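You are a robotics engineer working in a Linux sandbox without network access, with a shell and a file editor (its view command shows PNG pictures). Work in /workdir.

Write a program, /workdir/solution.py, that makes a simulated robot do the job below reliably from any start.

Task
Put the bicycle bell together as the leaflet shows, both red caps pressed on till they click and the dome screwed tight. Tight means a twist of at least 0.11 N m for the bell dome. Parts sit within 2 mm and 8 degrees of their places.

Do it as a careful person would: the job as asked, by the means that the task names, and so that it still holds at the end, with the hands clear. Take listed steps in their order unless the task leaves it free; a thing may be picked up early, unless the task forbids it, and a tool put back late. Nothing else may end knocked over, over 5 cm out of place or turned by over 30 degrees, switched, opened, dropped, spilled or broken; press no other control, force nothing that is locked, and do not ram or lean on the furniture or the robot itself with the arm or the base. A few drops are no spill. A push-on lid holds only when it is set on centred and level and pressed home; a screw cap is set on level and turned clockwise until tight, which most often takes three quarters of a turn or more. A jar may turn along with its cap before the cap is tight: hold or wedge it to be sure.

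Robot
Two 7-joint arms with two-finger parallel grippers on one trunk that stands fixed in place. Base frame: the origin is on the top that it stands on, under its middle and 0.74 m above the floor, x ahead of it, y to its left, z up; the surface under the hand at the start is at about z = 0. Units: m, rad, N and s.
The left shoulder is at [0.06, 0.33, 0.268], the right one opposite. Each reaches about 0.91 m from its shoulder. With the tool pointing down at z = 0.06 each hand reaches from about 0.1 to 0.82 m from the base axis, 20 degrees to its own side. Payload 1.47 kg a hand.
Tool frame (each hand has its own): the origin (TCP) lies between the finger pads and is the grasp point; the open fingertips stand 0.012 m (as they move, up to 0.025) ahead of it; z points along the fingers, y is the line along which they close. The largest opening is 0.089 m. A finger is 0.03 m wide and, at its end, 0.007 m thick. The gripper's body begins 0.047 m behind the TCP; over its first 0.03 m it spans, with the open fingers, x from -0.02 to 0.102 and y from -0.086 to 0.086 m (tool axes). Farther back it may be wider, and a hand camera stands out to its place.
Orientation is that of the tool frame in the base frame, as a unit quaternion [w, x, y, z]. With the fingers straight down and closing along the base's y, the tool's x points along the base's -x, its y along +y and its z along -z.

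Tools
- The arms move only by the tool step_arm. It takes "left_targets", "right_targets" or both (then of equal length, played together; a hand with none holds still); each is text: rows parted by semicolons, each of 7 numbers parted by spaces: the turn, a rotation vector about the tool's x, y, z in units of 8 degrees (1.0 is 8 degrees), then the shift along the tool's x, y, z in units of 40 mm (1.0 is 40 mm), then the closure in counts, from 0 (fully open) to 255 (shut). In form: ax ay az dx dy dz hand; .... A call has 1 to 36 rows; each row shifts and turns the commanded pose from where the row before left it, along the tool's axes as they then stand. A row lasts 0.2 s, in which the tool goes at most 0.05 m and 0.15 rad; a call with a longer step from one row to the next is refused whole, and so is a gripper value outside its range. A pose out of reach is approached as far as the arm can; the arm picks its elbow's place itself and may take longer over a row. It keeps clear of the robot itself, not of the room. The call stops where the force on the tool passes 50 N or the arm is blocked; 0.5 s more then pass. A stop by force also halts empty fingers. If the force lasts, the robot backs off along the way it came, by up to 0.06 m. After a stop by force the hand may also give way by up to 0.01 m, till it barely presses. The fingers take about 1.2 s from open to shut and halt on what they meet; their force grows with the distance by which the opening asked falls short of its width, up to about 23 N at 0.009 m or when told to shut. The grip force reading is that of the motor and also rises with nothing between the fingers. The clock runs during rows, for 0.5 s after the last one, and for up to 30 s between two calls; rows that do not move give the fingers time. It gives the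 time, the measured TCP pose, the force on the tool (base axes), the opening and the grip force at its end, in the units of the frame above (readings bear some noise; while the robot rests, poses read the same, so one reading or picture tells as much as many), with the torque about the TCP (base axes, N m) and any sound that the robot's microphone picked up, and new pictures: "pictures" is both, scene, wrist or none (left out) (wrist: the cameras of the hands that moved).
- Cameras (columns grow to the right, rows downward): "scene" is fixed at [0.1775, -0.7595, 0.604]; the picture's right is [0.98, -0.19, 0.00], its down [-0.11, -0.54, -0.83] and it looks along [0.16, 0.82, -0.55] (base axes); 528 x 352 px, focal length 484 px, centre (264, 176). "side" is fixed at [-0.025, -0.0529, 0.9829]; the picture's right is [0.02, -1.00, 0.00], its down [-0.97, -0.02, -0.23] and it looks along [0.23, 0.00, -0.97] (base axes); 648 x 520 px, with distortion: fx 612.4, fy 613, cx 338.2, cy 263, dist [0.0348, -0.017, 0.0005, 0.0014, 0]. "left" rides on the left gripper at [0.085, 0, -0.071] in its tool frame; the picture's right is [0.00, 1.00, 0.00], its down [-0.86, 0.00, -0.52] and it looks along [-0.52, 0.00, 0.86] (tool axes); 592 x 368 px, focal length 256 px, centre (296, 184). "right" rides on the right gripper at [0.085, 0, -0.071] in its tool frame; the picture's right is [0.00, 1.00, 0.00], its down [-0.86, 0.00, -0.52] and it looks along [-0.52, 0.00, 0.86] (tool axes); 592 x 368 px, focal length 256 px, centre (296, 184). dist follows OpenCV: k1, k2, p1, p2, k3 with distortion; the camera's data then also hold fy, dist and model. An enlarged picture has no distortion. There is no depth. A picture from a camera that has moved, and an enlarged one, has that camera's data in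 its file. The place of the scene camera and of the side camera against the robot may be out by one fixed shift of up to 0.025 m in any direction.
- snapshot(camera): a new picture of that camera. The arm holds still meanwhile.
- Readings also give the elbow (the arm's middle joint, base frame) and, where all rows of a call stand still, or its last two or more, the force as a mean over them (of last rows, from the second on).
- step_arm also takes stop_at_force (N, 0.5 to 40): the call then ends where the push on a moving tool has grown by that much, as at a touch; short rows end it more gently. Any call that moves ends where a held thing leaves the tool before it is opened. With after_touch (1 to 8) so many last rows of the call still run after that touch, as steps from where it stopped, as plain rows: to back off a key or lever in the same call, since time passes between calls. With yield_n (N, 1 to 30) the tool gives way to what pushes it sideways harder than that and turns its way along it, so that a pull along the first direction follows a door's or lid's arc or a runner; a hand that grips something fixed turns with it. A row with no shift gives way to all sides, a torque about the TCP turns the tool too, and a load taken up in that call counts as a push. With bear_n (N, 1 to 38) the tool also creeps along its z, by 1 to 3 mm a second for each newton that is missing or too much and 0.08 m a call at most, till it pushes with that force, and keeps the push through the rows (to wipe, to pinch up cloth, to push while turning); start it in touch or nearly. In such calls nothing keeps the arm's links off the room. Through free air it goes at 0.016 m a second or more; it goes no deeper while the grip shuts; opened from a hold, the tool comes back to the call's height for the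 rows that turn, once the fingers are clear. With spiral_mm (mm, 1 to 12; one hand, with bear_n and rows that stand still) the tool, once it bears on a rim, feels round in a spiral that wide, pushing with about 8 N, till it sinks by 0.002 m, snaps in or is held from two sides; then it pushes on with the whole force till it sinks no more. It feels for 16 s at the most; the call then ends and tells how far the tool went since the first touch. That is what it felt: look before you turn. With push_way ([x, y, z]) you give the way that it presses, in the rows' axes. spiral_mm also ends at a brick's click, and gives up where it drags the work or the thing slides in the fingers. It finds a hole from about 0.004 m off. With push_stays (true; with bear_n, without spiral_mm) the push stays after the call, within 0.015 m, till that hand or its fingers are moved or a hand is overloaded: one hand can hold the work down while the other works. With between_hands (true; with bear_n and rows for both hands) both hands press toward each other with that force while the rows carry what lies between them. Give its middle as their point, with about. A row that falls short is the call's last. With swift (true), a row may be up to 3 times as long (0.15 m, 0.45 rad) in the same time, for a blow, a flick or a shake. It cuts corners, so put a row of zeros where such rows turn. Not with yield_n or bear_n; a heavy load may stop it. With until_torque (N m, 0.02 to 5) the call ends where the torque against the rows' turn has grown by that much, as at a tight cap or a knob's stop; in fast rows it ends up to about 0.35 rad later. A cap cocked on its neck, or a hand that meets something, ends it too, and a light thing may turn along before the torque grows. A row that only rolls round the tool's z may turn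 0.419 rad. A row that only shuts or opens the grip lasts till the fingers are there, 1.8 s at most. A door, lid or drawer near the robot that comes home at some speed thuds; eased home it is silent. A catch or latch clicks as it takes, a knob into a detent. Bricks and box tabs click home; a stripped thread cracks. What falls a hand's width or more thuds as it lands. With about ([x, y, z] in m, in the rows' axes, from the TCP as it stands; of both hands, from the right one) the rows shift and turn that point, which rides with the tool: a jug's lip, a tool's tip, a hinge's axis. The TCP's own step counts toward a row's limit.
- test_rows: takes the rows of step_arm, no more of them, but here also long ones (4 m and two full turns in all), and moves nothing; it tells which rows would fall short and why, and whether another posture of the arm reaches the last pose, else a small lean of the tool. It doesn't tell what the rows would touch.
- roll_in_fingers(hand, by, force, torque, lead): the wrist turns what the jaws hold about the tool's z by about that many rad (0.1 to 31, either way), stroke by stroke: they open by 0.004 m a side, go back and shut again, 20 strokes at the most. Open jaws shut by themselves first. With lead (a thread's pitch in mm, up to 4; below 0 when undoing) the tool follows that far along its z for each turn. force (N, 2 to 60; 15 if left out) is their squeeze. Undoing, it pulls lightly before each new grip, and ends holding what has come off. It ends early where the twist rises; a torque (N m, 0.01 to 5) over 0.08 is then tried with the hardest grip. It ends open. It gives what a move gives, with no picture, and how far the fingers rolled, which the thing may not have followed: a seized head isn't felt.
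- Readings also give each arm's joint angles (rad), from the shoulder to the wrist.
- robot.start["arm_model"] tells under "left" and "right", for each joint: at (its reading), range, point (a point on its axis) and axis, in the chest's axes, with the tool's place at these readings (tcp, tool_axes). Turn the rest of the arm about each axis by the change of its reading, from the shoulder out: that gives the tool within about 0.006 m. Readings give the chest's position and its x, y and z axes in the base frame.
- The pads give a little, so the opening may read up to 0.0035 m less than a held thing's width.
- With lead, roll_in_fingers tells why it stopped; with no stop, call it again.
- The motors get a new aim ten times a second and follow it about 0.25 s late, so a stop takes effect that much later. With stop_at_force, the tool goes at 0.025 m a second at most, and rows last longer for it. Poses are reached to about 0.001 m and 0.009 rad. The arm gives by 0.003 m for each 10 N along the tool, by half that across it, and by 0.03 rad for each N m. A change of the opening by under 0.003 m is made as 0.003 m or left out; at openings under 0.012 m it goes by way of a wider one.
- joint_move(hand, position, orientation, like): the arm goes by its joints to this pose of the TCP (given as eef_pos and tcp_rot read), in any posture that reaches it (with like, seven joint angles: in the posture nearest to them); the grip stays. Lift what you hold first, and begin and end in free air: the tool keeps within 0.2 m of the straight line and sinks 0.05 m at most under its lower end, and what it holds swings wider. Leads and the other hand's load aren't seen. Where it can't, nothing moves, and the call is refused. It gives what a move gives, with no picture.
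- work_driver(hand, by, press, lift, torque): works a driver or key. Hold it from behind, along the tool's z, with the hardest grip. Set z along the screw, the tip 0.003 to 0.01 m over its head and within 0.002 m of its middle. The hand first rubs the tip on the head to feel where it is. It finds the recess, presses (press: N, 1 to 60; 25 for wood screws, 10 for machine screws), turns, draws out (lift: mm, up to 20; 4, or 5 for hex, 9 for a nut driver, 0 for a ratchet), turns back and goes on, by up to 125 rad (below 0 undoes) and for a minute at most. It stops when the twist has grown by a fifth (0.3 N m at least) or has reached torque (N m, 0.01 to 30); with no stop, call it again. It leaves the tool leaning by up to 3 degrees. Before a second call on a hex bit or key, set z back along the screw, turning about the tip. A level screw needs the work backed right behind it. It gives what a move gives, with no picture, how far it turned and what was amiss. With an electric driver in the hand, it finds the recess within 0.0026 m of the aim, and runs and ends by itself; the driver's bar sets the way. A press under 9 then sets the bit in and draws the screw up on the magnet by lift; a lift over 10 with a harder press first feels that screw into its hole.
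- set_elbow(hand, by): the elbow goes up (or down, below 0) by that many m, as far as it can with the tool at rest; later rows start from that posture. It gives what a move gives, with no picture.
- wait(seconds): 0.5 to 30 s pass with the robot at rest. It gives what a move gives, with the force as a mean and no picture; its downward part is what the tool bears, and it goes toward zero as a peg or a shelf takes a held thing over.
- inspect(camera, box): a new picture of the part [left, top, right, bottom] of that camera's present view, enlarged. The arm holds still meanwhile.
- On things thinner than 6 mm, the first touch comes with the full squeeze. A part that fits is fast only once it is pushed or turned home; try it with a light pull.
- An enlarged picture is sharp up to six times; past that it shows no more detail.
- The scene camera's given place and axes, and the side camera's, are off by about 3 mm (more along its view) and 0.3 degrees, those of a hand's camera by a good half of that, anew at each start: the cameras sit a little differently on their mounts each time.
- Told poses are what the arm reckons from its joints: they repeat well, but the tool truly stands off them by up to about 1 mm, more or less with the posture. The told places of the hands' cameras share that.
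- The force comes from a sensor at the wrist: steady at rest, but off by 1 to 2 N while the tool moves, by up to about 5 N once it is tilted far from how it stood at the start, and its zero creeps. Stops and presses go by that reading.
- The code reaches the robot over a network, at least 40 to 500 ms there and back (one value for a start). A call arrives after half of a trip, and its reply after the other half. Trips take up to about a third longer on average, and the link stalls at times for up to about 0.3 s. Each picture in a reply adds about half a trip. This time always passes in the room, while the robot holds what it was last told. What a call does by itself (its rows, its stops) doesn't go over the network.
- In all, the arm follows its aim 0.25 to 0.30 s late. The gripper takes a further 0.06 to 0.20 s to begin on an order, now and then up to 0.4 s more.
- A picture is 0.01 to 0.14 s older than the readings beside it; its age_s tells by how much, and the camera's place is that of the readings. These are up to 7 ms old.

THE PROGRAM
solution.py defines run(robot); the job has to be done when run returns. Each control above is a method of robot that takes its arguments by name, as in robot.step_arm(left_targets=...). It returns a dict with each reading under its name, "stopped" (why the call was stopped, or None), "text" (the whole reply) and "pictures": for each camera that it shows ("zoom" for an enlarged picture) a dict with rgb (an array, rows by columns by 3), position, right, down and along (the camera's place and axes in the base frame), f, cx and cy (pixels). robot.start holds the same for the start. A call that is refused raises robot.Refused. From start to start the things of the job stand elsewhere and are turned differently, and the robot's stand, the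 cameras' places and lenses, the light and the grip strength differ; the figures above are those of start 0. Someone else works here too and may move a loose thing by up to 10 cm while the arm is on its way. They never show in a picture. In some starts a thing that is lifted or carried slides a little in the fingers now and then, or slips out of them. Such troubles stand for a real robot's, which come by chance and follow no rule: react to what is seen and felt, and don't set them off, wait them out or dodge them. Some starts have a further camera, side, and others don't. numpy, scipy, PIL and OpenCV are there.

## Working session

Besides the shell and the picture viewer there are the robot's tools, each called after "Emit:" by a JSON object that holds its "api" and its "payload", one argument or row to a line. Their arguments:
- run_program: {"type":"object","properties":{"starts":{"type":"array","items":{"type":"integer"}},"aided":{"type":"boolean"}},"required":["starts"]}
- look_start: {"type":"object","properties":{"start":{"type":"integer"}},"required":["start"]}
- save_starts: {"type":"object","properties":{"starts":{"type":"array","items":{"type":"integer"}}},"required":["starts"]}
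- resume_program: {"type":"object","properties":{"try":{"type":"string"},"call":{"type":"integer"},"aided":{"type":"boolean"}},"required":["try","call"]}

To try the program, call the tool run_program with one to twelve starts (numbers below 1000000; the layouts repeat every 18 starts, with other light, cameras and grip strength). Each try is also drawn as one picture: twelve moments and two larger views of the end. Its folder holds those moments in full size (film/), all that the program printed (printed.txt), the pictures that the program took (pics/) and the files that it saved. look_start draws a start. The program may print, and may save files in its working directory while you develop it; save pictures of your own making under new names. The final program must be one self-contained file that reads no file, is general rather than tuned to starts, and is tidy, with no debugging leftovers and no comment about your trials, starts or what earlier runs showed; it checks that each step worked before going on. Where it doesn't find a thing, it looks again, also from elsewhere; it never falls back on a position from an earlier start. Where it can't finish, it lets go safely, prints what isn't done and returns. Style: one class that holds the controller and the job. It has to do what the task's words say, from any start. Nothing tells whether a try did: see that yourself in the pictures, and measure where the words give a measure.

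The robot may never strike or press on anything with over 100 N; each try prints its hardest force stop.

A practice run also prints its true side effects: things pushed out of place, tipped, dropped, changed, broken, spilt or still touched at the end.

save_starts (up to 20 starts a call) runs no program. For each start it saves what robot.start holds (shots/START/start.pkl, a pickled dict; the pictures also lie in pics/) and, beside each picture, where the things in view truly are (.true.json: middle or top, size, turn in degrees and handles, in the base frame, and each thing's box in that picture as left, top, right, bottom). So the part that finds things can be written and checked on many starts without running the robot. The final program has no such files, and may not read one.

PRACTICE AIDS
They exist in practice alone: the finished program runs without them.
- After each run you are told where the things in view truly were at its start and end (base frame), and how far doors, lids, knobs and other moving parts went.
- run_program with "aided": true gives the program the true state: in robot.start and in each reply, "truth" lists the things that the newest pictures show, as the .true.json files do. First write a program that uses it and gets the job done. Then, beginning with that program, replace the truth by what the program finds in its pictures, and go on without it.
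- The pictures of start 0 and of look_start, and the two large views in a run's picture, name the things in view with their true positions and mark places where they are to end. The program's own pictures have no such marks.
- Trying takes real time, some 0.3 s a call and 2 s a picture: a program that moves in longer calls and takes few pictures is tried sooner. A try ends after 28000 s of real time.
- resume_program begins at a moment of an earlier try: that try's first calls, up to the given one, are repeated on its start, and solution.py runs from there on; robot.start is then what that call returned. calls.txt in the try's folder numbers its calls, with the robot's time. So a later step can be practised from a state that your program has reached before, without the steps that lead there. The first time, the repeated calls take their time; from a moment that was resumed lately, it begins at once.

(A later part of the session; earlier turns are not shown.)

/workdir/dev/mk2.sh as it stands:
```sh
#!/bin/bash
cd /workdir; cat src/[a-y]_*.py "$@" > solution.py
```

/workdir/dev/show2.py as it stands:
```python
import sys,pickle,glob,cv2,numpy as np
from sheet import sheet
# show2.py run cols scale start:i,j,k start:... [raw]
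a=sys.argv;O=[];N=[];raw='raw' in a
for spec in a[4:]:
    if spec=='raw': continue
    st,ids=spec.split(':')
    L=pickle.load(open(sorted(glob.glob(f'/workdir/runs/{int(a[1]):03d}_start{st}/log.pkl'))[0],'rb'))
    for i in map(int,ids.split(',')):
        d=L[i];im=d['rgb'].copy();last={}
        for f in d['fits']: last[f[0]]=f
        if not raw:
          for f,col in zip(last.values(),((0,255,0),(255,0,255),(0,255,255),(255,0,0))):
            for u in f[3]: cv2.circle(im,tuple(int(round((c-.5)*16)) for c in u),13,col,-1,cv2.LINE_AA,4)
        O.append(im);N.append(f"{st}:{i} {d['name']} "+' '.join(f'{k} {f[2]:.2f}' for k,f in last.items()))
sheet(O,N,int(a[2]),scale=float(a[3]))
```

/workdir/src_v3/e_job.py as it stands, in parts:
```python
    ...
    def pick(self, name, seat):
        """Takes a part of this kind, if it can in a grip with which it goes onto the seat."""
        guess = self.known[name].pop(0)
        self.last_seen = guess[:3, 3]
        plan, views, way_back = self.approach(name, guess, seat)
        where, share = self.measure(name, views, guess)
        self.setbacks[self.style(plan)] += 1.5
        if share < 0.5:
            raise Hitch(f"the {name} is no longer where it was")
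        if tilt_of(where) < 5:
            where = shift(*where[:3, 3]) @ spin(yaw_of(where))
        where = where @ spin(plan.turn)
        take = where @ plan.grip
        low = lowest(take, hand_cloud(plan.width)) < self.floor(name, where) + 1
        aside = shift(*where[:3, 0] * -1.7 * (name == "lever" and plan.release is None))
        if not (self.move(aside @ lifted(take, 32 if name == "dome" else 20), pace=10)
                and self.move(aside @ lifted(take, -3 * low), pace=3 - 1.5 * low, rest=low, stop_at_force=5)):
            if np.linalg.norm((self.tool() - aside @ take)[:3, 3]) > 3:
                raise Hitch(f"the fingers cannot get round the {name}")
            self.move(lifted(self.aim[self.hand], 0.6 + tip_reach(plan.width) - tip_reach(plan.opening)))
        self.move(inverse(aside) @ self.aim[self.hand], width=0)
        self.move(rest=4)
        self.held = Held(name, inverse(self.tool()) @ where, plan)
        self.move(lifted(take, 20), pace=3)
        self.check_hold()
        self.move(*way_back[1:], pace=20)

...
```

Emit:
{"api": "run_program", "payload": {
  "starts": [200,203,205,206,217,229]
}}

```text
start 200: the program ran to its end; ended at 47 s after 37 calls; force stops 0; side effects: none; picture: runs/028_start200/film.png
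truly, at the start (base frame, m): thumb lever middle [0.232, 0.093, 0.027], turned -98.0 degrees; white gear middle [0.172, 0.104, 0.025], turned -98.0 degrees; yellow striker rotor middle [0.124, 0.111, 0.029], turned -98.0 degrees; brass striker ring middle [0.285, -0.182, 0.024], turned -87.0 degrees; brass striker ring middle [0.288, -0.234, 0.024], turned -87.0 degrees; red peg cap middle [0.239, -0.184, 0.024], turned -87.0 degrees; red peg cap middle [0.242, -0.236, 0.024], turned -87.0 degrees; bell dome middle [0.068, -0.106, 0.015], turned 142.0 degrees; rusty sprocket middle [0.293, -0.372, 0.026], turned -90.0 degrees; black sprocket middle [0.217, -0.336, 0.026], turned -90.0 degrees; red knurled ring middle [0.293, -0.452, 0.026], turned -90.0 degrees; gold sprocket middle [0.217, -0.412, 0.026], turned -90.0 degrees; dome board middle [0.302, -0.207, 0.013], turned -87.0 degrees; sprocket board middle [0.255, -0.412, 0.014], turned -90.0 degrees; bell leaflet middle [0.537, -0.085, 0.133], turned -81.0 degrees; new silver sprocket middle [0.217, -0.488, 0.026], turned -90.0 degrees
truly, at the end (base frame, m): thumb lever middle [0.232, 0.093, 0.027], turned -98.0 degrees; white gear middle [0.172, 0.104, 0.025], turned -98.0 degrees; yellow striker rotor middle [0.124, 0.111, 0.029], turned -98.0 degrees; brass striker ring middle [0.285, -0.182, 0.024], turned -87.0 degrees; brass striker ring middle [0.288, -0.234, 0.024], turned -87.0 degrees; red peg cap middle [0.239, -0.184, 0.024], turned -87.0 degrees; red peg cap middle [0.242, -0.236, 0.024], turned -87.0 degrees; bell dome middle [0.068, -0.106, 0.015], turned 142.0 degrees; gear board middle [0.184, 0.102, 0.014], turned -98.0 degrees; dome board middle [0.302, -0.207, 0.013], turned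 -87.0 degrees; bell leaflet middle [0.537, -0.085, 0.133], turned -81.0 degrees; black sprocket middle [0.217, -0.336, 0.026], turned -90.0 degrees
TypeError: can't multiply sequence by non-int of type 'numpy.bool'

start 203: the program ran to its end; ended at 35 s after 37 calls; force stops 0; side effects: none; picture: runs/028_start203/film.png
truly, at the start (base frame, m): thumb lever middle [0.245, 0.079, 0.027], turned -101.0 degrees; white gear middle [0.185, 0.094, 0.025], turned -101.0 degrees; yellow striker rotor middle [0.138, 0.103, 0.029], turned -101.0 degrees; brass striker ring middle [0.224, -0.182, 0.024], turned -92.0 degrees; brass striker ring middle [0.223, -0.234, 0.024], turned -92.0 degrees; red peg cap middle [0.178, -0.181, 0.024], turned -92.0 degrees; red peg cap middle [0.177, -0.233, 0.024], turned -92.0 degrees; bell dome middle [0.35, 0.013, 0.015], turned -156.0 degrees; bell leaflet middle [0.536, -0.158, 0.133], turned -90.0 degrees; rusty sprocket middle [0.293, -0.372, 0.026], turned -90.0 degrees; black sprocket middle [0.217, -0.336, 0.026], turned -90.0 degrees; dome board middle [0.239, -0.209, 0.013], turned -92.0 degrees; gold sprocket middle [0.217, -0.412, 0.026], turned -90.0 degrees; red knurled ring middle [0.293, -0.452, 0.026], turned -90.0 degrees; sprocket board middle [0.255, -0.412, 0.014], turned -90.0 degrees
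truly, at the end (base frame, m): thumb lever middle [0.245, 0.079, 0.027], turned -101.0 degrees; white gear middle [0.185, 0.094, 0.025], turned -101.0 degrees; yellow striker rotor middle [0.138, 0.103, 0.029], turned -101.0 degrees; brass striker ring middle [0.224, -0.182, 0.024], turned -92.0 degrees; brass striker ring middle [0.223, -0.234, 0.024], turned -92.0 degrees; red peg cap middle [0.178, -0.181, 0.024], turned -92.0 degrees; red peg cap middle [0.177, -0.233, 0.024], turned -92.0 degrees; bell dome middle [0.35, 0.013, 0.015], turned -156.0 degrees; gear board middle [0.197, 0.091, 0.014], turned -101.0 degrees; dome board middle [0.239, -0.209, 0.013], turned -92.0 degrees; bell leaflet middle [0.536, -0.158, 0.133], turned -90.0 degrees; black sprocket middle [0.217, -0.336, 0.026], turned -90.0 degrees
TypeError: can't multiply sequence by non-int of type 'numpy.bool'

start 205: the program ran to its end; ended at 43 s after 33 calls; force stops 0; side effects: none; picture: runs/028_start205/film.png
truly, at the start (base frame, m): thumb lever middle [0.291, 0.131, 0.027], turned -69.0 degrees; white gear middle [0.233, 0.111, 0.025], turned -69.0 degrees; yellow striker rotor middle [0.188, 0.094, 0.029], turned -69.0 degrees; brass striker ring middle [0.248, -0.193, 0.024], turned -93.0 degrees; brass striker ring middle [0.246, -0.245, 0.024], turned -93.0 degrees; red peg cap middle [0.202, -0.191, 0.024], turned -93.0 degrees; red peg cap middle [0.2, -0.243, 0.024], turned -93.0 degrees; bell dome middle [0.081, -0.164, 0.015], turned -27.0 degrees; bell leaflet middle [0.515, 0.009, 0.133], turned -101.0 degrees; dome board middle [0.263, -0.22, 0.013], turned -93.0 degrees; rusty sprocket middle [0.293, -0.372, 0.026], turned -90.0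 degrees; black sprocket middle [0.217, -0.336, 0.026], turned -90.0 degrees; gear board middle [0.244, 0.116, 0.014], turned -69.0 degrees; gold sprocket middle [0.217, -0.412, 0.026], turned -90.0 degrees; red knurled ring middle [0.293, -0.452, 0.026], turned -90.0 degrees; sprocket board middle [0.255, -0.412, 0.014], turned -90.0 degrees
truly, at the end (base frame, m): thumb lever middle [0.291, 0.131, 0.027], turned -69.0 degrees; white gear middle [0.233, 0.111, 0.025], turned -69.0 degrees; yellow striker rotor middle [0.188, 0.094, 0.029], turned -69.0 degrees; brass striker ring middle [0.248, -0.193, 0.024], turned -93.0 degrees; brass striker ring middle [0.246, -0.245, 0.024], turned -93.0 degrees; red peg cap middle [0.202, -0.191, 0.024], turned -93.0 degrees; red peg cap middle [0.2, -0.243, 0.024], turned -93.0 degrees; bell dome middle [0.081, -0.164, 0.015], turned -27.0 degrees; gear board middle [0.244, 0.116, 0.014], turned -69.0 degrees; bell leaflet middle [0.515, 0.009, 0.133], turned -101.0 degrees; dome board middle [0.263, -0.22, 0.013], turned -93.0 degrees
TypeError: can't multiply sequence by non-int of type 'numpy.bool'

start 206: the program ran to its end; ended at 45 s after 40 calls; force stops 0; side effects: none; picture: runs/028_start206/film.png
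truly, at the start (base frame, m): thumb lever middle [0.272, 0.08, 0.027], turned -105.0 degrees; white gear middle [0.214, 0.098, 0.025], turned -105.0 degrees; yellow striker rotor middle [0.167, 0.111, 0.029], turned -105.0 degrees; brass striker ring middle [0.255, -0.161, 0.024], turned -67.0 degrees; brass striker ring middle [0.276, -0.209, 0.024], turned -67.0 degrees; red peg cap middle [0.213, -0.179, 0.024], turned -67.0 degrees; red peg cap middle [0.233, -0.227, 0.024], turned -67.0 degrees; bell dome middle [0.066, -0.088, 0.015], turned -78.0 degrees; rusty sprocket middle [0.293, -0.372, 0.026], turned -90.0 degrees; dome board middle [0.28, -0.179, 0.013], turned -67.0 degrees; black sprocket middle [0.217, -0.336, 0.026], turned -90.0 degrees; red knurled ring middle [0.293, -0.452, 0.026], turned -90.0 degrees; sprocket board middle [0.255, -0.412, 0.014], turned -90.0 degrees; gold sprocket middle [0.217, -0.412, 0.026], turned -90.0 degrees; bell leaflet middle [0.545, 0.011, 0.133], turned -79.0 degrees; new silver sprocket middle [0.217, -0.488, 0.026], turned -90.0 degrees
truly, at the end (base frame, m): thumb lever middle [0.272, 0.08, 0.027], turned -105.0 degrees; white gear middle [0.214, 0.098, 0.025], turned -105.0 degrees; yellow striker rotor middle [0.167, 0.111, 0.029], turned -105.0 degrees; brass striker ring middle [0.255, -0.161, 0.024], turned -67.0 degrees; brass striker ring middle [0.276, -0.209, 0.024], turned -67.0 degrees; red peg cap middle [0.213, -0.179, 0.024], turned -67.0 degrees; red peg cap middle [0.233, -0.227, 0.024], turned -67.0 degrees; bell dome middle [0.066, -0.088, 0.015], turned -78.0 degrees; gear board middle [0.225, 0.095, 0.014], turned -105.0 degrees; dome board middle [0.28, -0.179, 0.013], turned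 -67.0 degrees; bell leaflet middle [0.545, 0.011, 0.133], turned -79.0 degrees; black sprocket middle [0.217, -0.336, 0.026], turned -90.0 degrees
TypeError: can't multiply sequence by non-int of type 'numpy.bool'

start 217: the program ran to its end; ended at 42 s after 35 calls; force stops 0; side effects: none; picture: runs/028_start217/film.png
truly, at the start (base frame, m): thumb lever middle [0.272, 0.14, 0.027], turned -72.0 degrees; white gear middle [0.212, 0.123, 0.025], turned -72.0 degrees; yellow striker rotor middle [0.167, 0.109, 0.029], turned -72.0 degrees; brass striker ring middle [0.219, -0.181, 0.024], turned -99.0 degrees; brass striker ring middle [0.211, -0.232, 0.024], turned -99.0 degrees; red peg cap middle [0.174, -0.174, 0.024], turned -99.0 degrees; red peg cap middle [0.165, -0.225, 0.024], turned -99.0 degrees; bell dome middle [0.13, -0.027, 0.015], turned 137.0 degrees; bell leaflet middle [0.533, 0.045, 0.133], turned -99.0 degrees; gear board middle [0.224, 0.127, 0.014], turned -72.0 degrees; rusty sprocket middle [0.293, -0.372, 0.026], turned -90.0 degrees; black sprocket middle [0.217, -0.336, 0.026], turned -90.0 degrees; dome board middle [0.231, -0.209, 0.013], turned -99.0 degrees; gold sprocket middle [0.217, -0.412, 0.026], turned -90.0 degrees; red knurled ring middle [0.293, -0.452, 0.026], turned -90.0 degrees; sprocket board middle [0.255, -0.412, 0.014], turned -90.0 degrees
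truly, at the end (base frame, m): thumb lever middle [0.272, 0.14, 0.027], turned -72.0 degrees; white gear middle [0.212, 0.123, 0.025], turned -72.0 degrees; yellow striker rotor middle [0.167, 0.109, 0.029], turned -72.0 degrees; brass striker ring middle [0.219, -0.181, 0.024], turned -99.0 degrees; brass striker ring middle [0.211, -0.232, 0.024], turned -99.0 degrees; red peg cap middle [0.174, -0.174, 0.024], turned -99.0 degrees; red peg cap middle [0.165, -0.225, 0.024], turned -99.0 degrees; bell dome middle [0.13, -0.027, 0.015], turned 137.0 degrees; gear board middle [0.224, 0.127, 0.014], turned -72.0 degrees; bell leaflet middle [0.533, 0.045, 0.133], turned -99.0 degrees; dome board middle [0.231, -0.209, 0.013], turned -99.0 degrees
TypeError: can't multiply sequence by non-int of type 'numpy.bool'

start 229: the program ran to its end; ended at 50 s after 36 calls; force stops 0; side effects: none; picture: runs/028_start229/film.png
truly, at the start (base frame, m): thumb lever middle [0.293, 0.657, 0.027], turned -71.0 degrees; white gear middle [0.234, 0.639, 0.025], turned -71.0 degrees; yellow striker rotor middle [0.188, 0.624, 0.029], turned -71.0 degrees; brass striker ring middle [0.27, 0.359, 0.024], turned -84.0 degrees; brass striker ring middle [0.276, 0.307, 0.024], turned -84.0 degrees; red peg cap middle [0.224, 0.354, 0.024], turned -84.0 degrees; red peg cap middle [0.23, 0.302, 0.024], turned -84.0 degrees; bell dome middle [0.13, 0.455, 0.015], turned -179.0 degrees; cassette leaflet middle [0.504, -0.07, 0.133], turned -90.0 degrees; red knurled ring middle [0.293, 0.098, 0.026], turned -90.0 degrees; gear board middle [0.245, 0.643, 0.014], turned -71.0 degrees; rusty sprocket middle [0.293, 0.178, 0.026], turned -90.0 degrees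; new silver sprocket middle [0.217, 0.062, 0.026], turned -90.0 degrees; sprocket board middle [0.255, 0.138, 0.014], turned -90.0 degrees; gold sprocket middle [0.217, 0.138, 0.026], turned -90.0 degrees; black sprocket middle [0.217, 0.214, 0.026], turned -90.0 degrees
truly, at the end (base frame, m): thumb lever middle [0.293, 0.657, 0.027], turned -71.0 degrees; white gear middle [0.234, 0.639, 0.025], turned -71.0 degrees; yellow striker rotor middle [0.188, 0.624, 0.029], turned -71.0 degrees; brass striker ring middle [0.27, 0.359, 0.024], turned -84.0 degrees; brass striker ring middle [0.276, 0.307, 0.024], turned -84.0 degrees; red peg cap middle [0.224, 0.354, 0.024], turned -84.0 degrees; red peg cap middle [0.23, 0.302, 0.024], turned -84.0 degrees; bell dome middle [0.13, 0.455, 0.015], turned -179.0 degrees; gear board middle [0.245, 0.643, 0.014], turned -71.0 degrees; bell leaflet middle [0.534, 0.539, 0.133], turned -100.0 degrees; dome board middle [0.289, 0.335, 0.013], turned -84.0 degrees; black sprocket middle [0.217, 0.214, 0.026], turned -90.0 degrees
TypeError: can't multiply sequence by non-int of type 'numpy.bool'
```

```bash
cd /workdir; tail -22 runs/028_start200/trace.txt | cut -c1-220
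```

```text
  File "solution.py", line 1401, in run
    self.fit_part(name, seat)
    ~~~~~~~~~~~~~^^^^^^^^^^^^
  File "solution.py", line 1484, in fit_part
    return super().fit_part(name, seat)
           ~~~~~~~~~~~~~~~~^^^^^^^^^^^^
  File "solution.py", line 1377, in fit_part
    self.pick(name, seat)
    ~~~~~~~~~^^^^^^^^^^^^
  File "solution.py", line 1486, in pick
    P('== pick', name); return super().pick(name, *a)
                               ~~~~~~~~~~~~^^^^^^^^^^
  File "solution.py", line 1172, in pick
    and self.move(aside @ lifted(take, -3 * low), pace=3 - 1.5 * low, rest=low, stop_at_force=5)):
        ~~~~~~~~~^^^^^^^^^^^^^^^^^^^^^^^^^^^^^^^^^^^^^^^^^^^^^^^^^^^^^^^^^^^^^^^^^^^^^^^^^^^^^^^
  File "solution.py", line 1449, in move
    ok = super().move(*goals, **k); self._say('spiral' if 'spiral_mm' in k else 'move', g, ok); return ok
  File "solution.py", line 737, in move
    path += [path[-1]] * rest
            ~~~~~~~~~~~^~~~~~
TypeError: can't multiply sequence by non-int of type 'numpy.bool'
```

```bash
cd /workdir; sed -i 's/low = lowest(take, hand_cloud(plan.width)) < self.floor(name, where) + 1$/low = int(lowest(take, hand_cloud(plan.width)) < self.floor(name, where) + 1)/' src/e_job.py; grep -n "low = int" src/e_job.py; dev/mk2.sh dev/dbg.py
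```

```text
184:        low = int(lowest(take, hand_cloud(plan.width)) < self.floor(name, where) + 1)
```

Emit:
{"api": "run_program", "payload": {
  "starts": [200,217]
}}

```text
start 200: the program ran to its end; ended at 752 s after 439 calls; force stops 1, the hardest at 73 N; side effects: none; picture: runs/029_start200/film.png
truly, at the start (base frame, m): thumb lever middle [0.232, 0.093, 0.027], turned -98.0 degrees; white gear middle [0.172, 0.104, 0.025], turned -98.0 degrees; yellow striker rotor middle [0.124, 0.111, 0.029], turned -98.0 degrees; brass striker ring middle [0.285, -0.182, 0.024], turned -87.0 degrees; brass striker ring middle [0.288, -0.234, 0.024], turned -87.0 degrees; red peg cap middle [0.239, -0.184, 0.024], turned -87.0 degrees; red peg cap middle [0.242, -0.236, 0.024], turned -87.0 degrees; bell dome middle [0.068, -0.106, 0.015], turned 142.0 degrees; rusty sprocket middle [0.293, -0.372, 0.026], turned -90.0 degrees; black sprocket middle [0.217, -0.336, 0.026], turned -90.0 degrees; red knurled ring middle [0.293, -0.452, 0.026], turned -90.0 degrees; gold sprocket middle [0.217, -0.412, 0.026], turned -90.0 degrees; dome board middle [0.302, -0.207, 0.013], turned -87.0 degrees; sprocket board middle [0.255, -0.412, 0.014], turned -90.0 degrees; bell leaflet middle [0.537, -0.085, 0.133], turned -81.0 degrees; new silver sprocket middle [0.217, -0.488, 0.026], turned -90.0 degrees
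truly, at the end (base frame, m): thumb lever middle [0.212, -0.064, 0.079], turned -90.0 degrees; white gear middle [0.235, -0.074, 0.077], turned -162.0 degrees; yellow striker rotor middle [0.235, -0.06, 0.084], turned -89.0 degrees; brass striker ring middle [0.235, -0.044, 0.087], turned -35.0 degrees; brass striker ring middle [0.236, -0.076, 0.087], turned -13.0 degrees; red peg cap middle [0.235, -0.045, 0.093], turned -103.0 degrees; red peg cap middle [0.235, -0.076, 0.093], turned -177.0 degrees; bell dome middle [0.235, -0.06, 0.094], turned 55.0 degrees
The bell is put together.

start 217: the program ran to its end; ended at 818 s after 463 calls; force stops 0; side effects: none; picture: runs/029_start217/film.png
truly, at the start (base frame, m): thumb lever middle [0.272, 0.14, 0.027], turned -72.0 degrees; white gear middle [0.212, 0.123, 0.025], turned -72.0 degrees; yellow striker rotor middle [0.167, 0.109, 0.029], turned -72.0 degrees; brass striker ring middle [0.219, -0.181, 0.024], turned -99.0 degrees; brass striker ring middle [0.211, -0.232, 0.024], turned -99.0 degrees; red peg cap middle [0.174, -0.174, 0.024], turned -99.0 degrees; red peg cap middle [0.165, -0.225, 0.024], turned -99.0 degrees; bell dome middle [0.13, -0.027, 0.015], turned 137.0 degrees; bell leaflet middle [0.533, 0.045, 0.133], turned -99.0 degrees; gear board middle [0.224, 0.127, 0.014], turned -72.0 degrees; rusty sprocket middle [0.293, -0.372, 0.026], turned -90.0 degrees; black sprocket middle [0.217, -0.336, 0.026], turned -90.0 degrees; dome board middle [0.231, -0.209, 0.013], turned -99.0 degrees; gold sprocket middle [0.217, -0.412, 0.026], turned -90.0 degrees; red knurled ring middle [0.293, -0.452, 0.026], turned -90.0 degrees; sprocket board middle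 [0.255, -0.412, 0.014], turned -90.0 degrees
truly, at the end (base frame, m): thumb lever middle [0.212, -0.064, 0.079], turned -90.0 degrees; white gear middle [0.235, -0.074, 0.077], turned -162.0 degrees; yellow striker rotor middle [0.235, -0.06, 0.084], turned -92.0 degrees; brass striker ring middle [0.235, -0.046, 0.087], turned -100.0 degrees; brass striker ring middle [0.234, -0.076, 0.087], turned -65.0 degrees; red peg cap middle [0.235, -0.045, 0.093], turned -5.0 degrees; red peg cap middle [0.235, -0.076, 0.093], turned -163.0 degrees; bell dome middle [0.235, -0.06, 0.094], turned 145.0 degrees
Hitch: the dome is not in the fingers.
The bell is put together.
```

```bash
cd /workdir; python3 dev/summ.py 29; grep -n -B8 -A4 "hardest\|N, \|over 50" runs/029_start200/trace.txt | cut -c1-260 | head -40; grep -n -B14 -A10 "^HITCH" runs/029_start217/trace.txt | cut -c1-220
```

```text
start200 tries [1, 2, 1, 1, 1, 1, 1, 1] snap ['-9.', '-12.9'] [] Tz ['0.00', '0.15', '0.16', '0.17', '0.18'] 
    minq {'stand': 0.58} seat [] turn [-6, 1, -9, 0] refused 0 noreach 0 press ['hardest at 73 N stopped in row 1 (right hand): the force on ', 'hardest at 73 N'] []
start217 tries [1, 1, 1, 1, 1, 1, 1, 1] snap ['-17.7', '-12.6'] [] Tz ['0.14', '0.15', '0.14', '0.16', '0.19'] 
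    minq {'lever': 0.49, 'ring': 0.23, 'dome': 0.54} seat [] turn [-8, -2, 1] refused 0 noreach 0 press [] ['the dome is not in the fingers']
46-62 move r [ 184.7 -126.6  196.5] 80 err [-0.1 -0.  -0.5] F [-0.1 -0.1 -0.1] Tz 0.00 w 4.3  
47-65 move r [197.5 -57.8 132.6] 80 err [ 0.3 -0.5  0. ] F [-0.2 -0.5 -0.5] Tz 0.00 w 4.3  
48-   fit lever v[22] at [215.42 -60.78 109.74] yaw -10.1 tilt 0.4 q 0.82 d [-0.   -0.24 -0.23  0.41  0.   -0.  ]
49-   cross_sight stand v[20, 21] at [234.93 -58.89  72.3 ] yaw -0.1 tilt 0.1 q 0.85 d [-1.1  -0.08  0.11  0.02  0.08 -0.18]
50-68 move r [196.8 -57.6 113.6] 80 err [-0.2  0.1  0.1] F [ 0.1 -0.3 -0.2] Tz -0.01 w 4.3  
51-72 move r [196.8 -57.6 101.1] 80 err [-0.3 -0.1 -0.4] F [-0.5 -0.2 -1. ] Tz -0.01 w 4.3  
52-   fit lever v[23] at [214.99 -61.34  78.53] yaw -10.1 tilt 0.1 q 0.79 d [ 0.05 -0.2  -0.2  -0.07 -0.03  0.06]
53-74 move r [196.8 -57.6 102.1] 80 err [-0.4 -0.  -0.3] F [-0.1 -0.1 -0.6] Tz -0.01 w 4.3  
54:75 move r [196.8 -57.6 102.1] 80 err [ 0.6  0.2 -1.3] F [ 0.4  0.4 -0.9] Tz 0.00 w 12.9 [ 59 -20   5 160   1  40 -17] FAIL  stops so far: 1, the hardest at 73 N stopped in row 1 (right hand): the force on the tool passed its limit at 73 N (the readings are 
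55:77 move r [195.4 -57.  134.4] 80 err [-1.7 -0.   1.1] F [-0.2 -0.1  0. ] Tz 0.00 w 12.9   stops so far: 1, the hardest at 73 N
56-   sight lever v[24] at [214.76 -61.51  79.  ] yaw -19.9 tilt 3.9 q 0.83 d [-0.06 -0.65 -0.24  1.73 -3.52 -9.7 ]
57-SEATED lever [-0.06 -0.65 -0.24  1.73 -3.52 -9.7 ] 0.83
58-== pick gear
59-   plans 437 2.3s [(0.7, 'r', 0, 54, 0), (0.9, 'r', 0, 54, 0), (1.1, 'r', 0, 36, 0)]
60:81 move r [195.4 -57.  140. ] 80 err [-0.7  0.1  0.6] F [-0.5 -0.6 -0.1] Tz 0.00 w 12.9   stops so far: 1, the hardest at 73 N
61:83 move r [195.4 -56.9 190. ] 80 err [-0.9 -0.2  0.5] F [-0.4  0.1 -0.4] Tz 0.00 w 12.9   stops so far: 1, the hardest at 73 N
62:85 swing r [249.7  94.2 190. ] 172 err [ 0.1  0.  -0. ] F [ 0.2 -0.2 -0.4] Tz -0.01 w 12.9 [  62    2    4  122    0   57 -106]  stops so far: 1, the hardest at 73 N
63:87 move r [249.7  94.2 146. ] 172 err [-0.1 -0.  -0.1] F [ 0.1 -0.1 -0.6] Tz -0.01 w 28.1   stops so far: 1, the hardest at 73 N
64:90 move r [180.4 104.2  87. ] 172 err [ 0.5  0.1 -0.2] F [ 0.3 -0.   0.1] Tz -0.01 w 28.1   stops so far: 1, the hardest at 73 N
65-   cross_sight gear v[25, 26] at [170.95 104.23  28.43] yaw 9.6 tilt 0.2 q 0.79 d [-2.59 -0.5  -1.94  0.07 -0.01 -0.1 ]
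66:92 move r [177.9 103.2  69.1] 172 err [ 0.1 -0.   0.3] F [ 0.4 -0.2 -0.5] Tz 0.00 w 28.1   stops so far: 1, the hardest at 73 N
67:94 move r [177.9 103.2  49.1] 172 err [-0.4  0.2 -0.4] F [ 0.1  0.3 -0.8] Tz 0.00 w 28.1   stops so far: 1, the hardest at 73 N
68:96 move r [177.9 103.2  49.1] 172 err [-0.2 -0.   0. ] F [ 0.1  0.3 -0.8] Tz 0.01 w 18.3   stops so far: 1, the hardest at 73 N
69:98 move r [177.9 103.2  49.1] 172 err [-0.2 -0.   0. ] F [ 0.3  0.2 -0.8] Tz 0.00 w 18.3   stops so far: 1, the hardest at 73 N
70:100 move r [177.9 103.2  69.1] 172 err [ 0.   0.2 -0.3] F [-0.4  0.2 -0.3] Tz -0.01 w 18.3   stops so far: 1, the hardest at 73 N
71-   fit gear v[27] at [170.56 104.69  48.81] yaw 63.5 tilt 0.2 q 0.66 d [-0.15 -0.02  0.71 -0.05 -0.11 -0.02]
72-   fit gear v[27] at [170.84 105.23  48.31] yaw 59.9 tilt 2.8 q 0.37 d [ 0.46  0.02  0.21 -2.58  1.4   2.36]
73-   fit gear v[27] at [170.71 104.27  48.16] yaw 66.9 tilt 1.9 q 0.28 d [-0.49 -0.3   0.06  1.24  1.38 -2.68]
74:103 move r [249.7  94.2 146. ] 172 err [-0.7 -0.   0.1] F [0.3 0.2 0. ] Tz -0.01 w 18.3   stops so far: 1, the hardest at 73 N
75-== place gear [  6.87  -0.    20.39 105.71 145.27  -0.26]
76:104 move r [249.7  94.3 190. ] 172 err [-0.2 -0.   0.3] F [ 0.4 -0.2  0. ] Tz 0.00 w 18.3   stops so far: 1, the hardest at 73 N
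77:106 swing r [ 308.5 -103.8  197. ] 108 err [-0.4 -0.4 -0.4] F [-0.3 -0.6  0. ] Tz -0.01 w 18.3 [ 42 -24   0 146   0  59 -66]  stops so far: 1, the hardest at 73 N
78:108 move r [ 308.5 -103.9  197.1] 108 err [ 0.1 -0.2 -0.4] F [-0.2 -0.8 -0.1] Tz 0.00 w 18.3   stops so far: 1, the hardest at 73 N
79:111 move r [237.3 -79.4 133.7] 108 err [-0.2 -0.7  0.1] F [ 0.2 -0.  -0.2] Tz 0.00 w 18.3   stops so far: 1, the hardest at 73 N
80-   fit gear v[30] at [234.64 -72.48 113.47] yaw 0.1 tilt 0.1 q 0.71 d [-0.12  0.36  0.41 -0.05  0.12  0.13]
81-   fit gear v[30] at [234.78 -72.81 113.05] yaw -7.9 tilt 1.7 q 0.25 d [ 0.01  0.03 -0.01 -0.38 -1.71 -1.88]
82-   fit gear v[30] at [234.74 -72.82 113.06] yaw 8.6 tilt 2.0 q 0.25 d [-0.02  0.03  0.01 -1.92  0.68  2.67]
83-   cross_sight stand v[28, 29] at [234.83 -58.93  72.22] yaw -0.1 tilt 0.1 q 0.83 d [-0.11 -0.   -0.02  0.06  0.1   0.05]
84:114 move r [237.  -79.5 114.7] 108 err [ 0.5  0.2 -0.1] F [ 0.1 -0.5 -0.7] Tz 0.00 w 18.3   stops so far: 1, the hardest at 73 N
85:116 move r [237.  -79.5 101.6] 108 err [ 0.4  0.3 -8.3] F [-0.1 -0.3 -0.4] Tz -0.01 w 18.3 [ 47 -21   8 159   5  42 -57] FAIL  stops so far: 1, the hardest at 73 N stopped in row 8 (right hand): touch
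321-== pick dome
322-   plans 23 0.6s [(4.1, 'l', 0, 0, 0), (4.6, 'r', 0, 0, 0), (4.8, 'r', -150, 0, 0)]
323-514 move r [196.7 -58.8 140. ] 80 err [ 0.  -0.  -0.7] F [-0.2  0.7  0.3] Tz 0.00 w 12.9  
324-515 move r [196.7 -58.8 190. ] 80 err [-0.5  0.1  0.4] F [-0.1  0.6  0.7] Tz -0.01 w 12.9  
325-517 swing r [ 300. -370.  520.] 0 err [-1.   0.3  0.2] F [0.6 0.5 0.3] Tz 0.00 w 12.9 [ -9 -31  -1  95   0 116  -9]  
326-520 swing l [195.4  -8.5 189.8] -165 err [ 0.8 -0.1  0. ] F [0.2 0.4 0.1] Tz 0.00 w 21.7 [ 69 -18   0 142   0  56 -97]  
327-522 move l [195.4  -8.5 145. ] -165 err [-0.1 -0.3  0.1] F [0.3 0.3 0. ] Tz 0.01 w 67.9  
328-525 move l [127.9 -27.2  55.6] -165 err [-0.1  0.7  0.4] F [0.5 0.4 0. ] Tz 0.01 w 68.3  
329-   cross_sight dome v[89, 90] at [130.33 -25.78  -1.12] yaw -0.0 tilt 0.2 q 0.73 d [ 2.49  1.85  3.74  0.68 -0.55 -0.  ]
330-527 move l [130.3 -25.8  55.3] -165 err [-0.1 -0.4 -0.5] F [0.4 0.  0.1] Tz 0.00 w 68.3  
331-530 move l [130.3 -25.8  23.3] -165 err [ 0.  -0.3  0. ] F [0.3 0.1 0. ] Tz 0.00 w 68.3  
332-532 move l [130.4 -25.7  23.3] -165 err [ 0.1 -0.5 -0.2] F [ 0.3 -0.  -0. ] Tz -0.01 w 56.3  
333-534 move l [130.4 -25.7  23.3] -165 err [ 0.1 -0.5 -0.2] F [0.1 0.  0.1] Tz 0.00 w 56.3  
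334-537 move l [130.3 -25.8  43.3] -165 err [-0.  -4.1 -9.3] F [  0.1   3.4 -20.2] Tz 0.00 w 10.5  
335:HITCH the dome is not in the fingers
336-538 move l [130.4 -25.7 140. ] -165 err [ 0.3  0.1 54.8] F [0.2 0.3 0.3] Tz 0.00 w 0.0 [ 71  -6   8 150   1  35 -87] FAIL  stopped in row 2 (left hand): the held thing left the tool; the commanded pose is now the mea
337-539 move l [130.  -25.7  85.2] -165 err [-0.1 -0.   0. ] F [0.3 0.3 0.2] Tz 0.00 w 0.0  
338-540 move l [130.  -25.7 140. ] -165 err [-0.1  0.7  0.2] F [ 0.3  0.5 -0. ] Tz 0.01 w 0.0  
339-542 move l [170.  -25.7 190. ] -165 err [-0.4  0.5 -0.5] F [0.3 0.3 0.3] Tz 0.00 w 0.0  
340-546 swing l [340.   60.3 320. ] -0 err [0.3 0.1 0.2] F [-0.5 -0.   0.2] Tz 0.00 w 0.0 [ 26 -26  19 128   0  68  44]  
341-556 move l [340.  -39.7 320. ] -0 err [ 0.1  0.7 -0.6] F [-0.5 -0.3  0.2] Tz -0.02 w 0.0  
342-560 move l [340.  160.3 320. ] -0 err [-0.3  0.2  0. ] F [-0.2 -0.6 -0. ] Tz -0.01 w 0.0  
343-   EXAMINE dome [132. -31.  20.] v92-94 [129.9  -29.51  -1.31] yaw -0 tilt 2 low -2.4
344-== pick dome
345-   plans 36 0.7s [(3.7, 'l', 0, 0, 0), (4.2, 'r', 0, 0, 0), (4.4, 'r', -150, 0, 0)]
```

```bash
cd /workdir; grep -n "q 0\.[0-5]" runs/029_start217/trace.txt | grep -v "fit gear" | cut -c1-200; grep -n -A12 "== pick lever" runs/029_start217/trace.txt | cut -c1-180
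```

```text
8:   fit fingers v[2, 3] at [-0.38  1.08 -2.67] yaw 103.2 tilt 90.0 q 0.52 d [-2.67 -0.38  1.08  0.03 -0.03 -0.01]
20:   sight gear v[12] at [265.81 -95.47  28.3 ] yaw 9.1 tilt 0.0 q 0.30 d [ 3.81  9.96 -1.2   0.04  0.02  9.11]
21:   sight gear v[13] at [221.2    5.14  27.33] yaw 4.7 tilt 0.0 q 0.31 d [ 5.7   7.07 -2.17  0.02 -0.02  4.75]
23:   sight lever v[15] at [ 230.19 -161.19   28.1 ] yaw -92.9 tilt 0.1 q 0.33 d [ -4.81 -25.77   1.1    0.14   0.08 -92.9 ]
24:   sight lever v[16] at [ 182.55 -133.43   25.89] yaw -17.1 tilt 0.1 q 0.21 d [  3.05  -7.    -1.11   0.06  -0.03 -17.13]
25:   sight lever v[17] at [ 313.3  -151.9    24.01] yaw 166.2 tilt 0.0 q 0.29 d [  7.8   -1.47  -2.99   0.02   0.03 166.22]
26:   sight lever v[18] at [ 260.74 -132.87   32.72] yaw 8.4 tilt 0.0 q 0.26 d [-16.26  13.05   5.72   0.     0.01   8.44]
48:   fit lever v[26] at [215.7  -60.07 108.68] yaw -9.7 tilt 0.9 q 0.49 d [ 0.1  -0.17 -0.26  0.3   0.35 -0.05]
184:   fit ring v[60] at [234.72 -75.07 117.07] yaw -0.1 tilt 3.5 q 0.23 d [ 0.03 -0.09  0.17 -3.61  0.16 -0.  ]
369:   fit dome v[101] at [235.4  -59.5   81.65] yaw -0.3 tilt 1.1 q 0.54 d [ 0.11  0.29 -0.54  0.99  0.48 -0.  ]
30:== pick lever
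31-   plans 9 0.1s [(1.7, 'r', 0, 0, 0), (2.0, 'l', 0, 0, 0), (3.2, 'r', -150, 0, 0)]
32-41 swing l [307. 195. 190.] -82 err [ 0.1 -0.4  0.5] F [-0.2 -0.4 -0.2] Tz 0.01 w 0.0 [ 29 -36   0 156   0  61 -54]  
33-43 move l [307. 195. 145.] -82 err [ 0.  -0.2  0. ] F [-0.2 -0.5 -0.1] Tz 0.00 w 12.9  
34-46 move l [253.6 142.5  84.2] -82 err [-0.4 -0.  -0.1] F [-0.1 -0.  -0. ] Tz 0.00 w 12.9  
35-   cross_sight lever v[21, 22] at [272.64 143.4   26.53] yaw 7.2 tilt 0.2 q 0.82 d [ 0.56 -1.6   1.39 -0.07 -0.04 -0.39]
36-48 move l [252.8 140.9  69.6] -83 err [-0.5  0.4  0.6] F [-0.2 -0.2 -0.2] Tz 0.00 w 12.9  
37-50 move l [252.8 140.9  49.6] -83 err [ 0.  -0.1  0.3] F [ 0.  -0.2 -0.3] Tz 0.00 w 12.9  
38-52 move l [254.5 141.1  49.6] -83 err [0.2 0.4 0.2] F [ 0.1 -0.3 -0.2] Tz 0.00 w 4.6  
39-53 move l [254.5 141.1  49.6] -83 err [0.2 0.4 0.2] F [ 0.  -0.4 -0.2] Tz 0.00 w 4.6  
40-56 move l [254.5 141.1  69.6] -83 err [ 0.2  0.  -0.1] F [-0.1 -0.1 -0.2] Tz 0.00 w 4.6  
41-   fit lever v[23] at [272.83 143.28  46.14] yaw 7.1 tilt 0.1 q 0.86 d [-0.39 -0.29 -0.82 -0.11  0.03 -0.11]
42-59 move l [307. 195. 145.] -82 err [-0.2 -0.9  0.3] F [0.2 0.2 0.1] Tz 0.00 w 4.6  
```

```bash
cd /workdir; sed -n '43,58p;180,190p' runs/029_start217/trace.txt | cut -c1-200; cd dev; python3 show2.py 29 3 1 217:23,26,27,60,93,101
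```

```text
== place lever [   0.4   -18.27   23.42  127.44 -126.97   -0.09]
60 move l [307. 195. 190.] -82 err [ 0.3 -0.3 -0.5] F [ 0.1 -0.1  0. ] Tz 0.00 w 4.6  
62 swing l [209.2  11.7 196.2] -100 err [-0.6 -0.3  0.6] F [0.1 0.2 0.2] Tz 0.00 w 4.6 [ 63 -21   2 143   1  58 -35]  
65 move l [209.2  11.7 196.3] -100 err [ 0.3  0.2 -0.5] F [ 0.2 -0.1  0.2] Tz 0.00 w 4.6  
68 move l [197.3 -57.3 132.3] -100 err [0.  0.  0.5] F [-0.1  0.4 -0.1] Tz 0.00 w 4.6  
   fit lever v[26] at [215.7  -60.07 108.68] yaw -9.7 tilt 0.9 q 0.49 d [ 0.1  -0.17 -0.26  0.3   0.35 -0.05]
   sight lever v[26] at [215.69 -59.58 103.11] yaw -9.7 tilt 1.1 q 0.84 d [ 0.03  0.27 -5.83  0.67 -0.04 -0.03]
   cross_sight stand v[24, 25] at [235.17 -58.75  71.21] yaw 0.1 tilt 0.2 q 0.79 d [ 0.02 -0.15  0.43  0.04  0.01  0.01]
70 move l [197.3 -57.2 119.2] -100 err [-0.2  0.   0.1] F [ 0.3 -0.1 -0.1] Tz 0.00 w 4.6  
74 move l [197.3 -57.2 106.7] -100 err [ 0.4  0.1 -0.1] F [ 0.   0.2 -0.2] Tz 0.00 w 4.6  
   fit lever v[27] at [215.01 -60.72  77.77] yaw -9.5 tilt 0.4 q 0.86 d [ 0.02 -0.09  0.21 -0.08 -0.35  0.24]
76 move l [197.3 -57.2 107.7] -100 err [ 0.6 -0.1 -0.1] F [ 0.   0.1 -0.3] Tz 0.01 w 4.6  
77 move l [197.3 -57.2 107.7] -100 err [ 0.5  0.  -0.1] F [ 0.1  0.3 -0.2] Tz 0.01 w 12.9  
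80 move l [195.6 -57.2 138.7] -100 err [ 0.2 -0.3 -0.1] F [ 0.   0.1 -0.4] Tz 0.01 w 12.9  
   sight lever v[28] at [214.73 -61.05  79.08] yaw -7.6 tilt 2.5 q 0.71 d [-0.46 -0.47  1.09  0.26 -2.45  2.31]
SEATED lever [-0.46 -0.47  1.09  0.26 -2.45  2.31] 0.71
274 move r [ 170.  -202.1  190. ] 42 err [ 0.2  0.2 -0.5] F [0.1 0.6 0.6] Tz -0.03 w 13.3  
276 swing r [174.2 -98.9 205.1] 90 err [ 0.8 -0.6  0.5] F [-0.4  0.6  0.7] Tz -0.03 w 13.3 [ 54 -30  13 147   0  76 -25]  
278 move r [174.2 -98.9 205.1] 90 err [ 0.4 -0.4  0.4] F [-0.5  0.6  0.5] Tz -0.03 w 13.3  
281 move r [234.5 -79.  139.1] 90 err [-0.2 -0.   0.1] F [-0.2  0.8  1.2] Tz -0.04 w 13.3  
   fit ring v[60] at [234.72 -75.07 117.07] yaw -0.1 tilt 3.5 q 0.23 d [ 0.03 -0.09  0.17 -3.61  0.16 -0.  ]
   sight ring v[60] at [234.7  -74.06 118.82] yaw -0.1 tilt 0.1 q 1.00 d [ 0.    0.92  1.92 -0.25 -0.05 -0.  ]
   cross_sight stand v[58, 59] at [234.87 -60.25  71.17] yaw -0.0 tilt 0.1 q 0.88 d [ 0.18 -1.17  0.08  0.01  0.07 -0.16]
   sight rotor v[58] at [234.67 -59.8   90.36] yaw 0.4 tilt 1.2 q 0.84 d [-0.48  0.22 -0.27 -1.06  0.6  42.43]
284 move r [234.9 -81.2 118.2] 90 err [ 0.2 -0.3 -0. ] F [-0.4  0.6  0.5] Tz -0.03 w 13.3  
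287 move r [234.9 -81.2 107.7] 90 err [ 0.  -0.2 -1.2] F [-1.6  0.2 -2.8] Tz -0.03 w 13.3  
   fit ring v[61] at [234.68 -75.45  88.93] yaw -0.1 tilt 0.2 q 0.70 d [-0.01  0.12  0.1  -0.03  0.1   0.  ]
```

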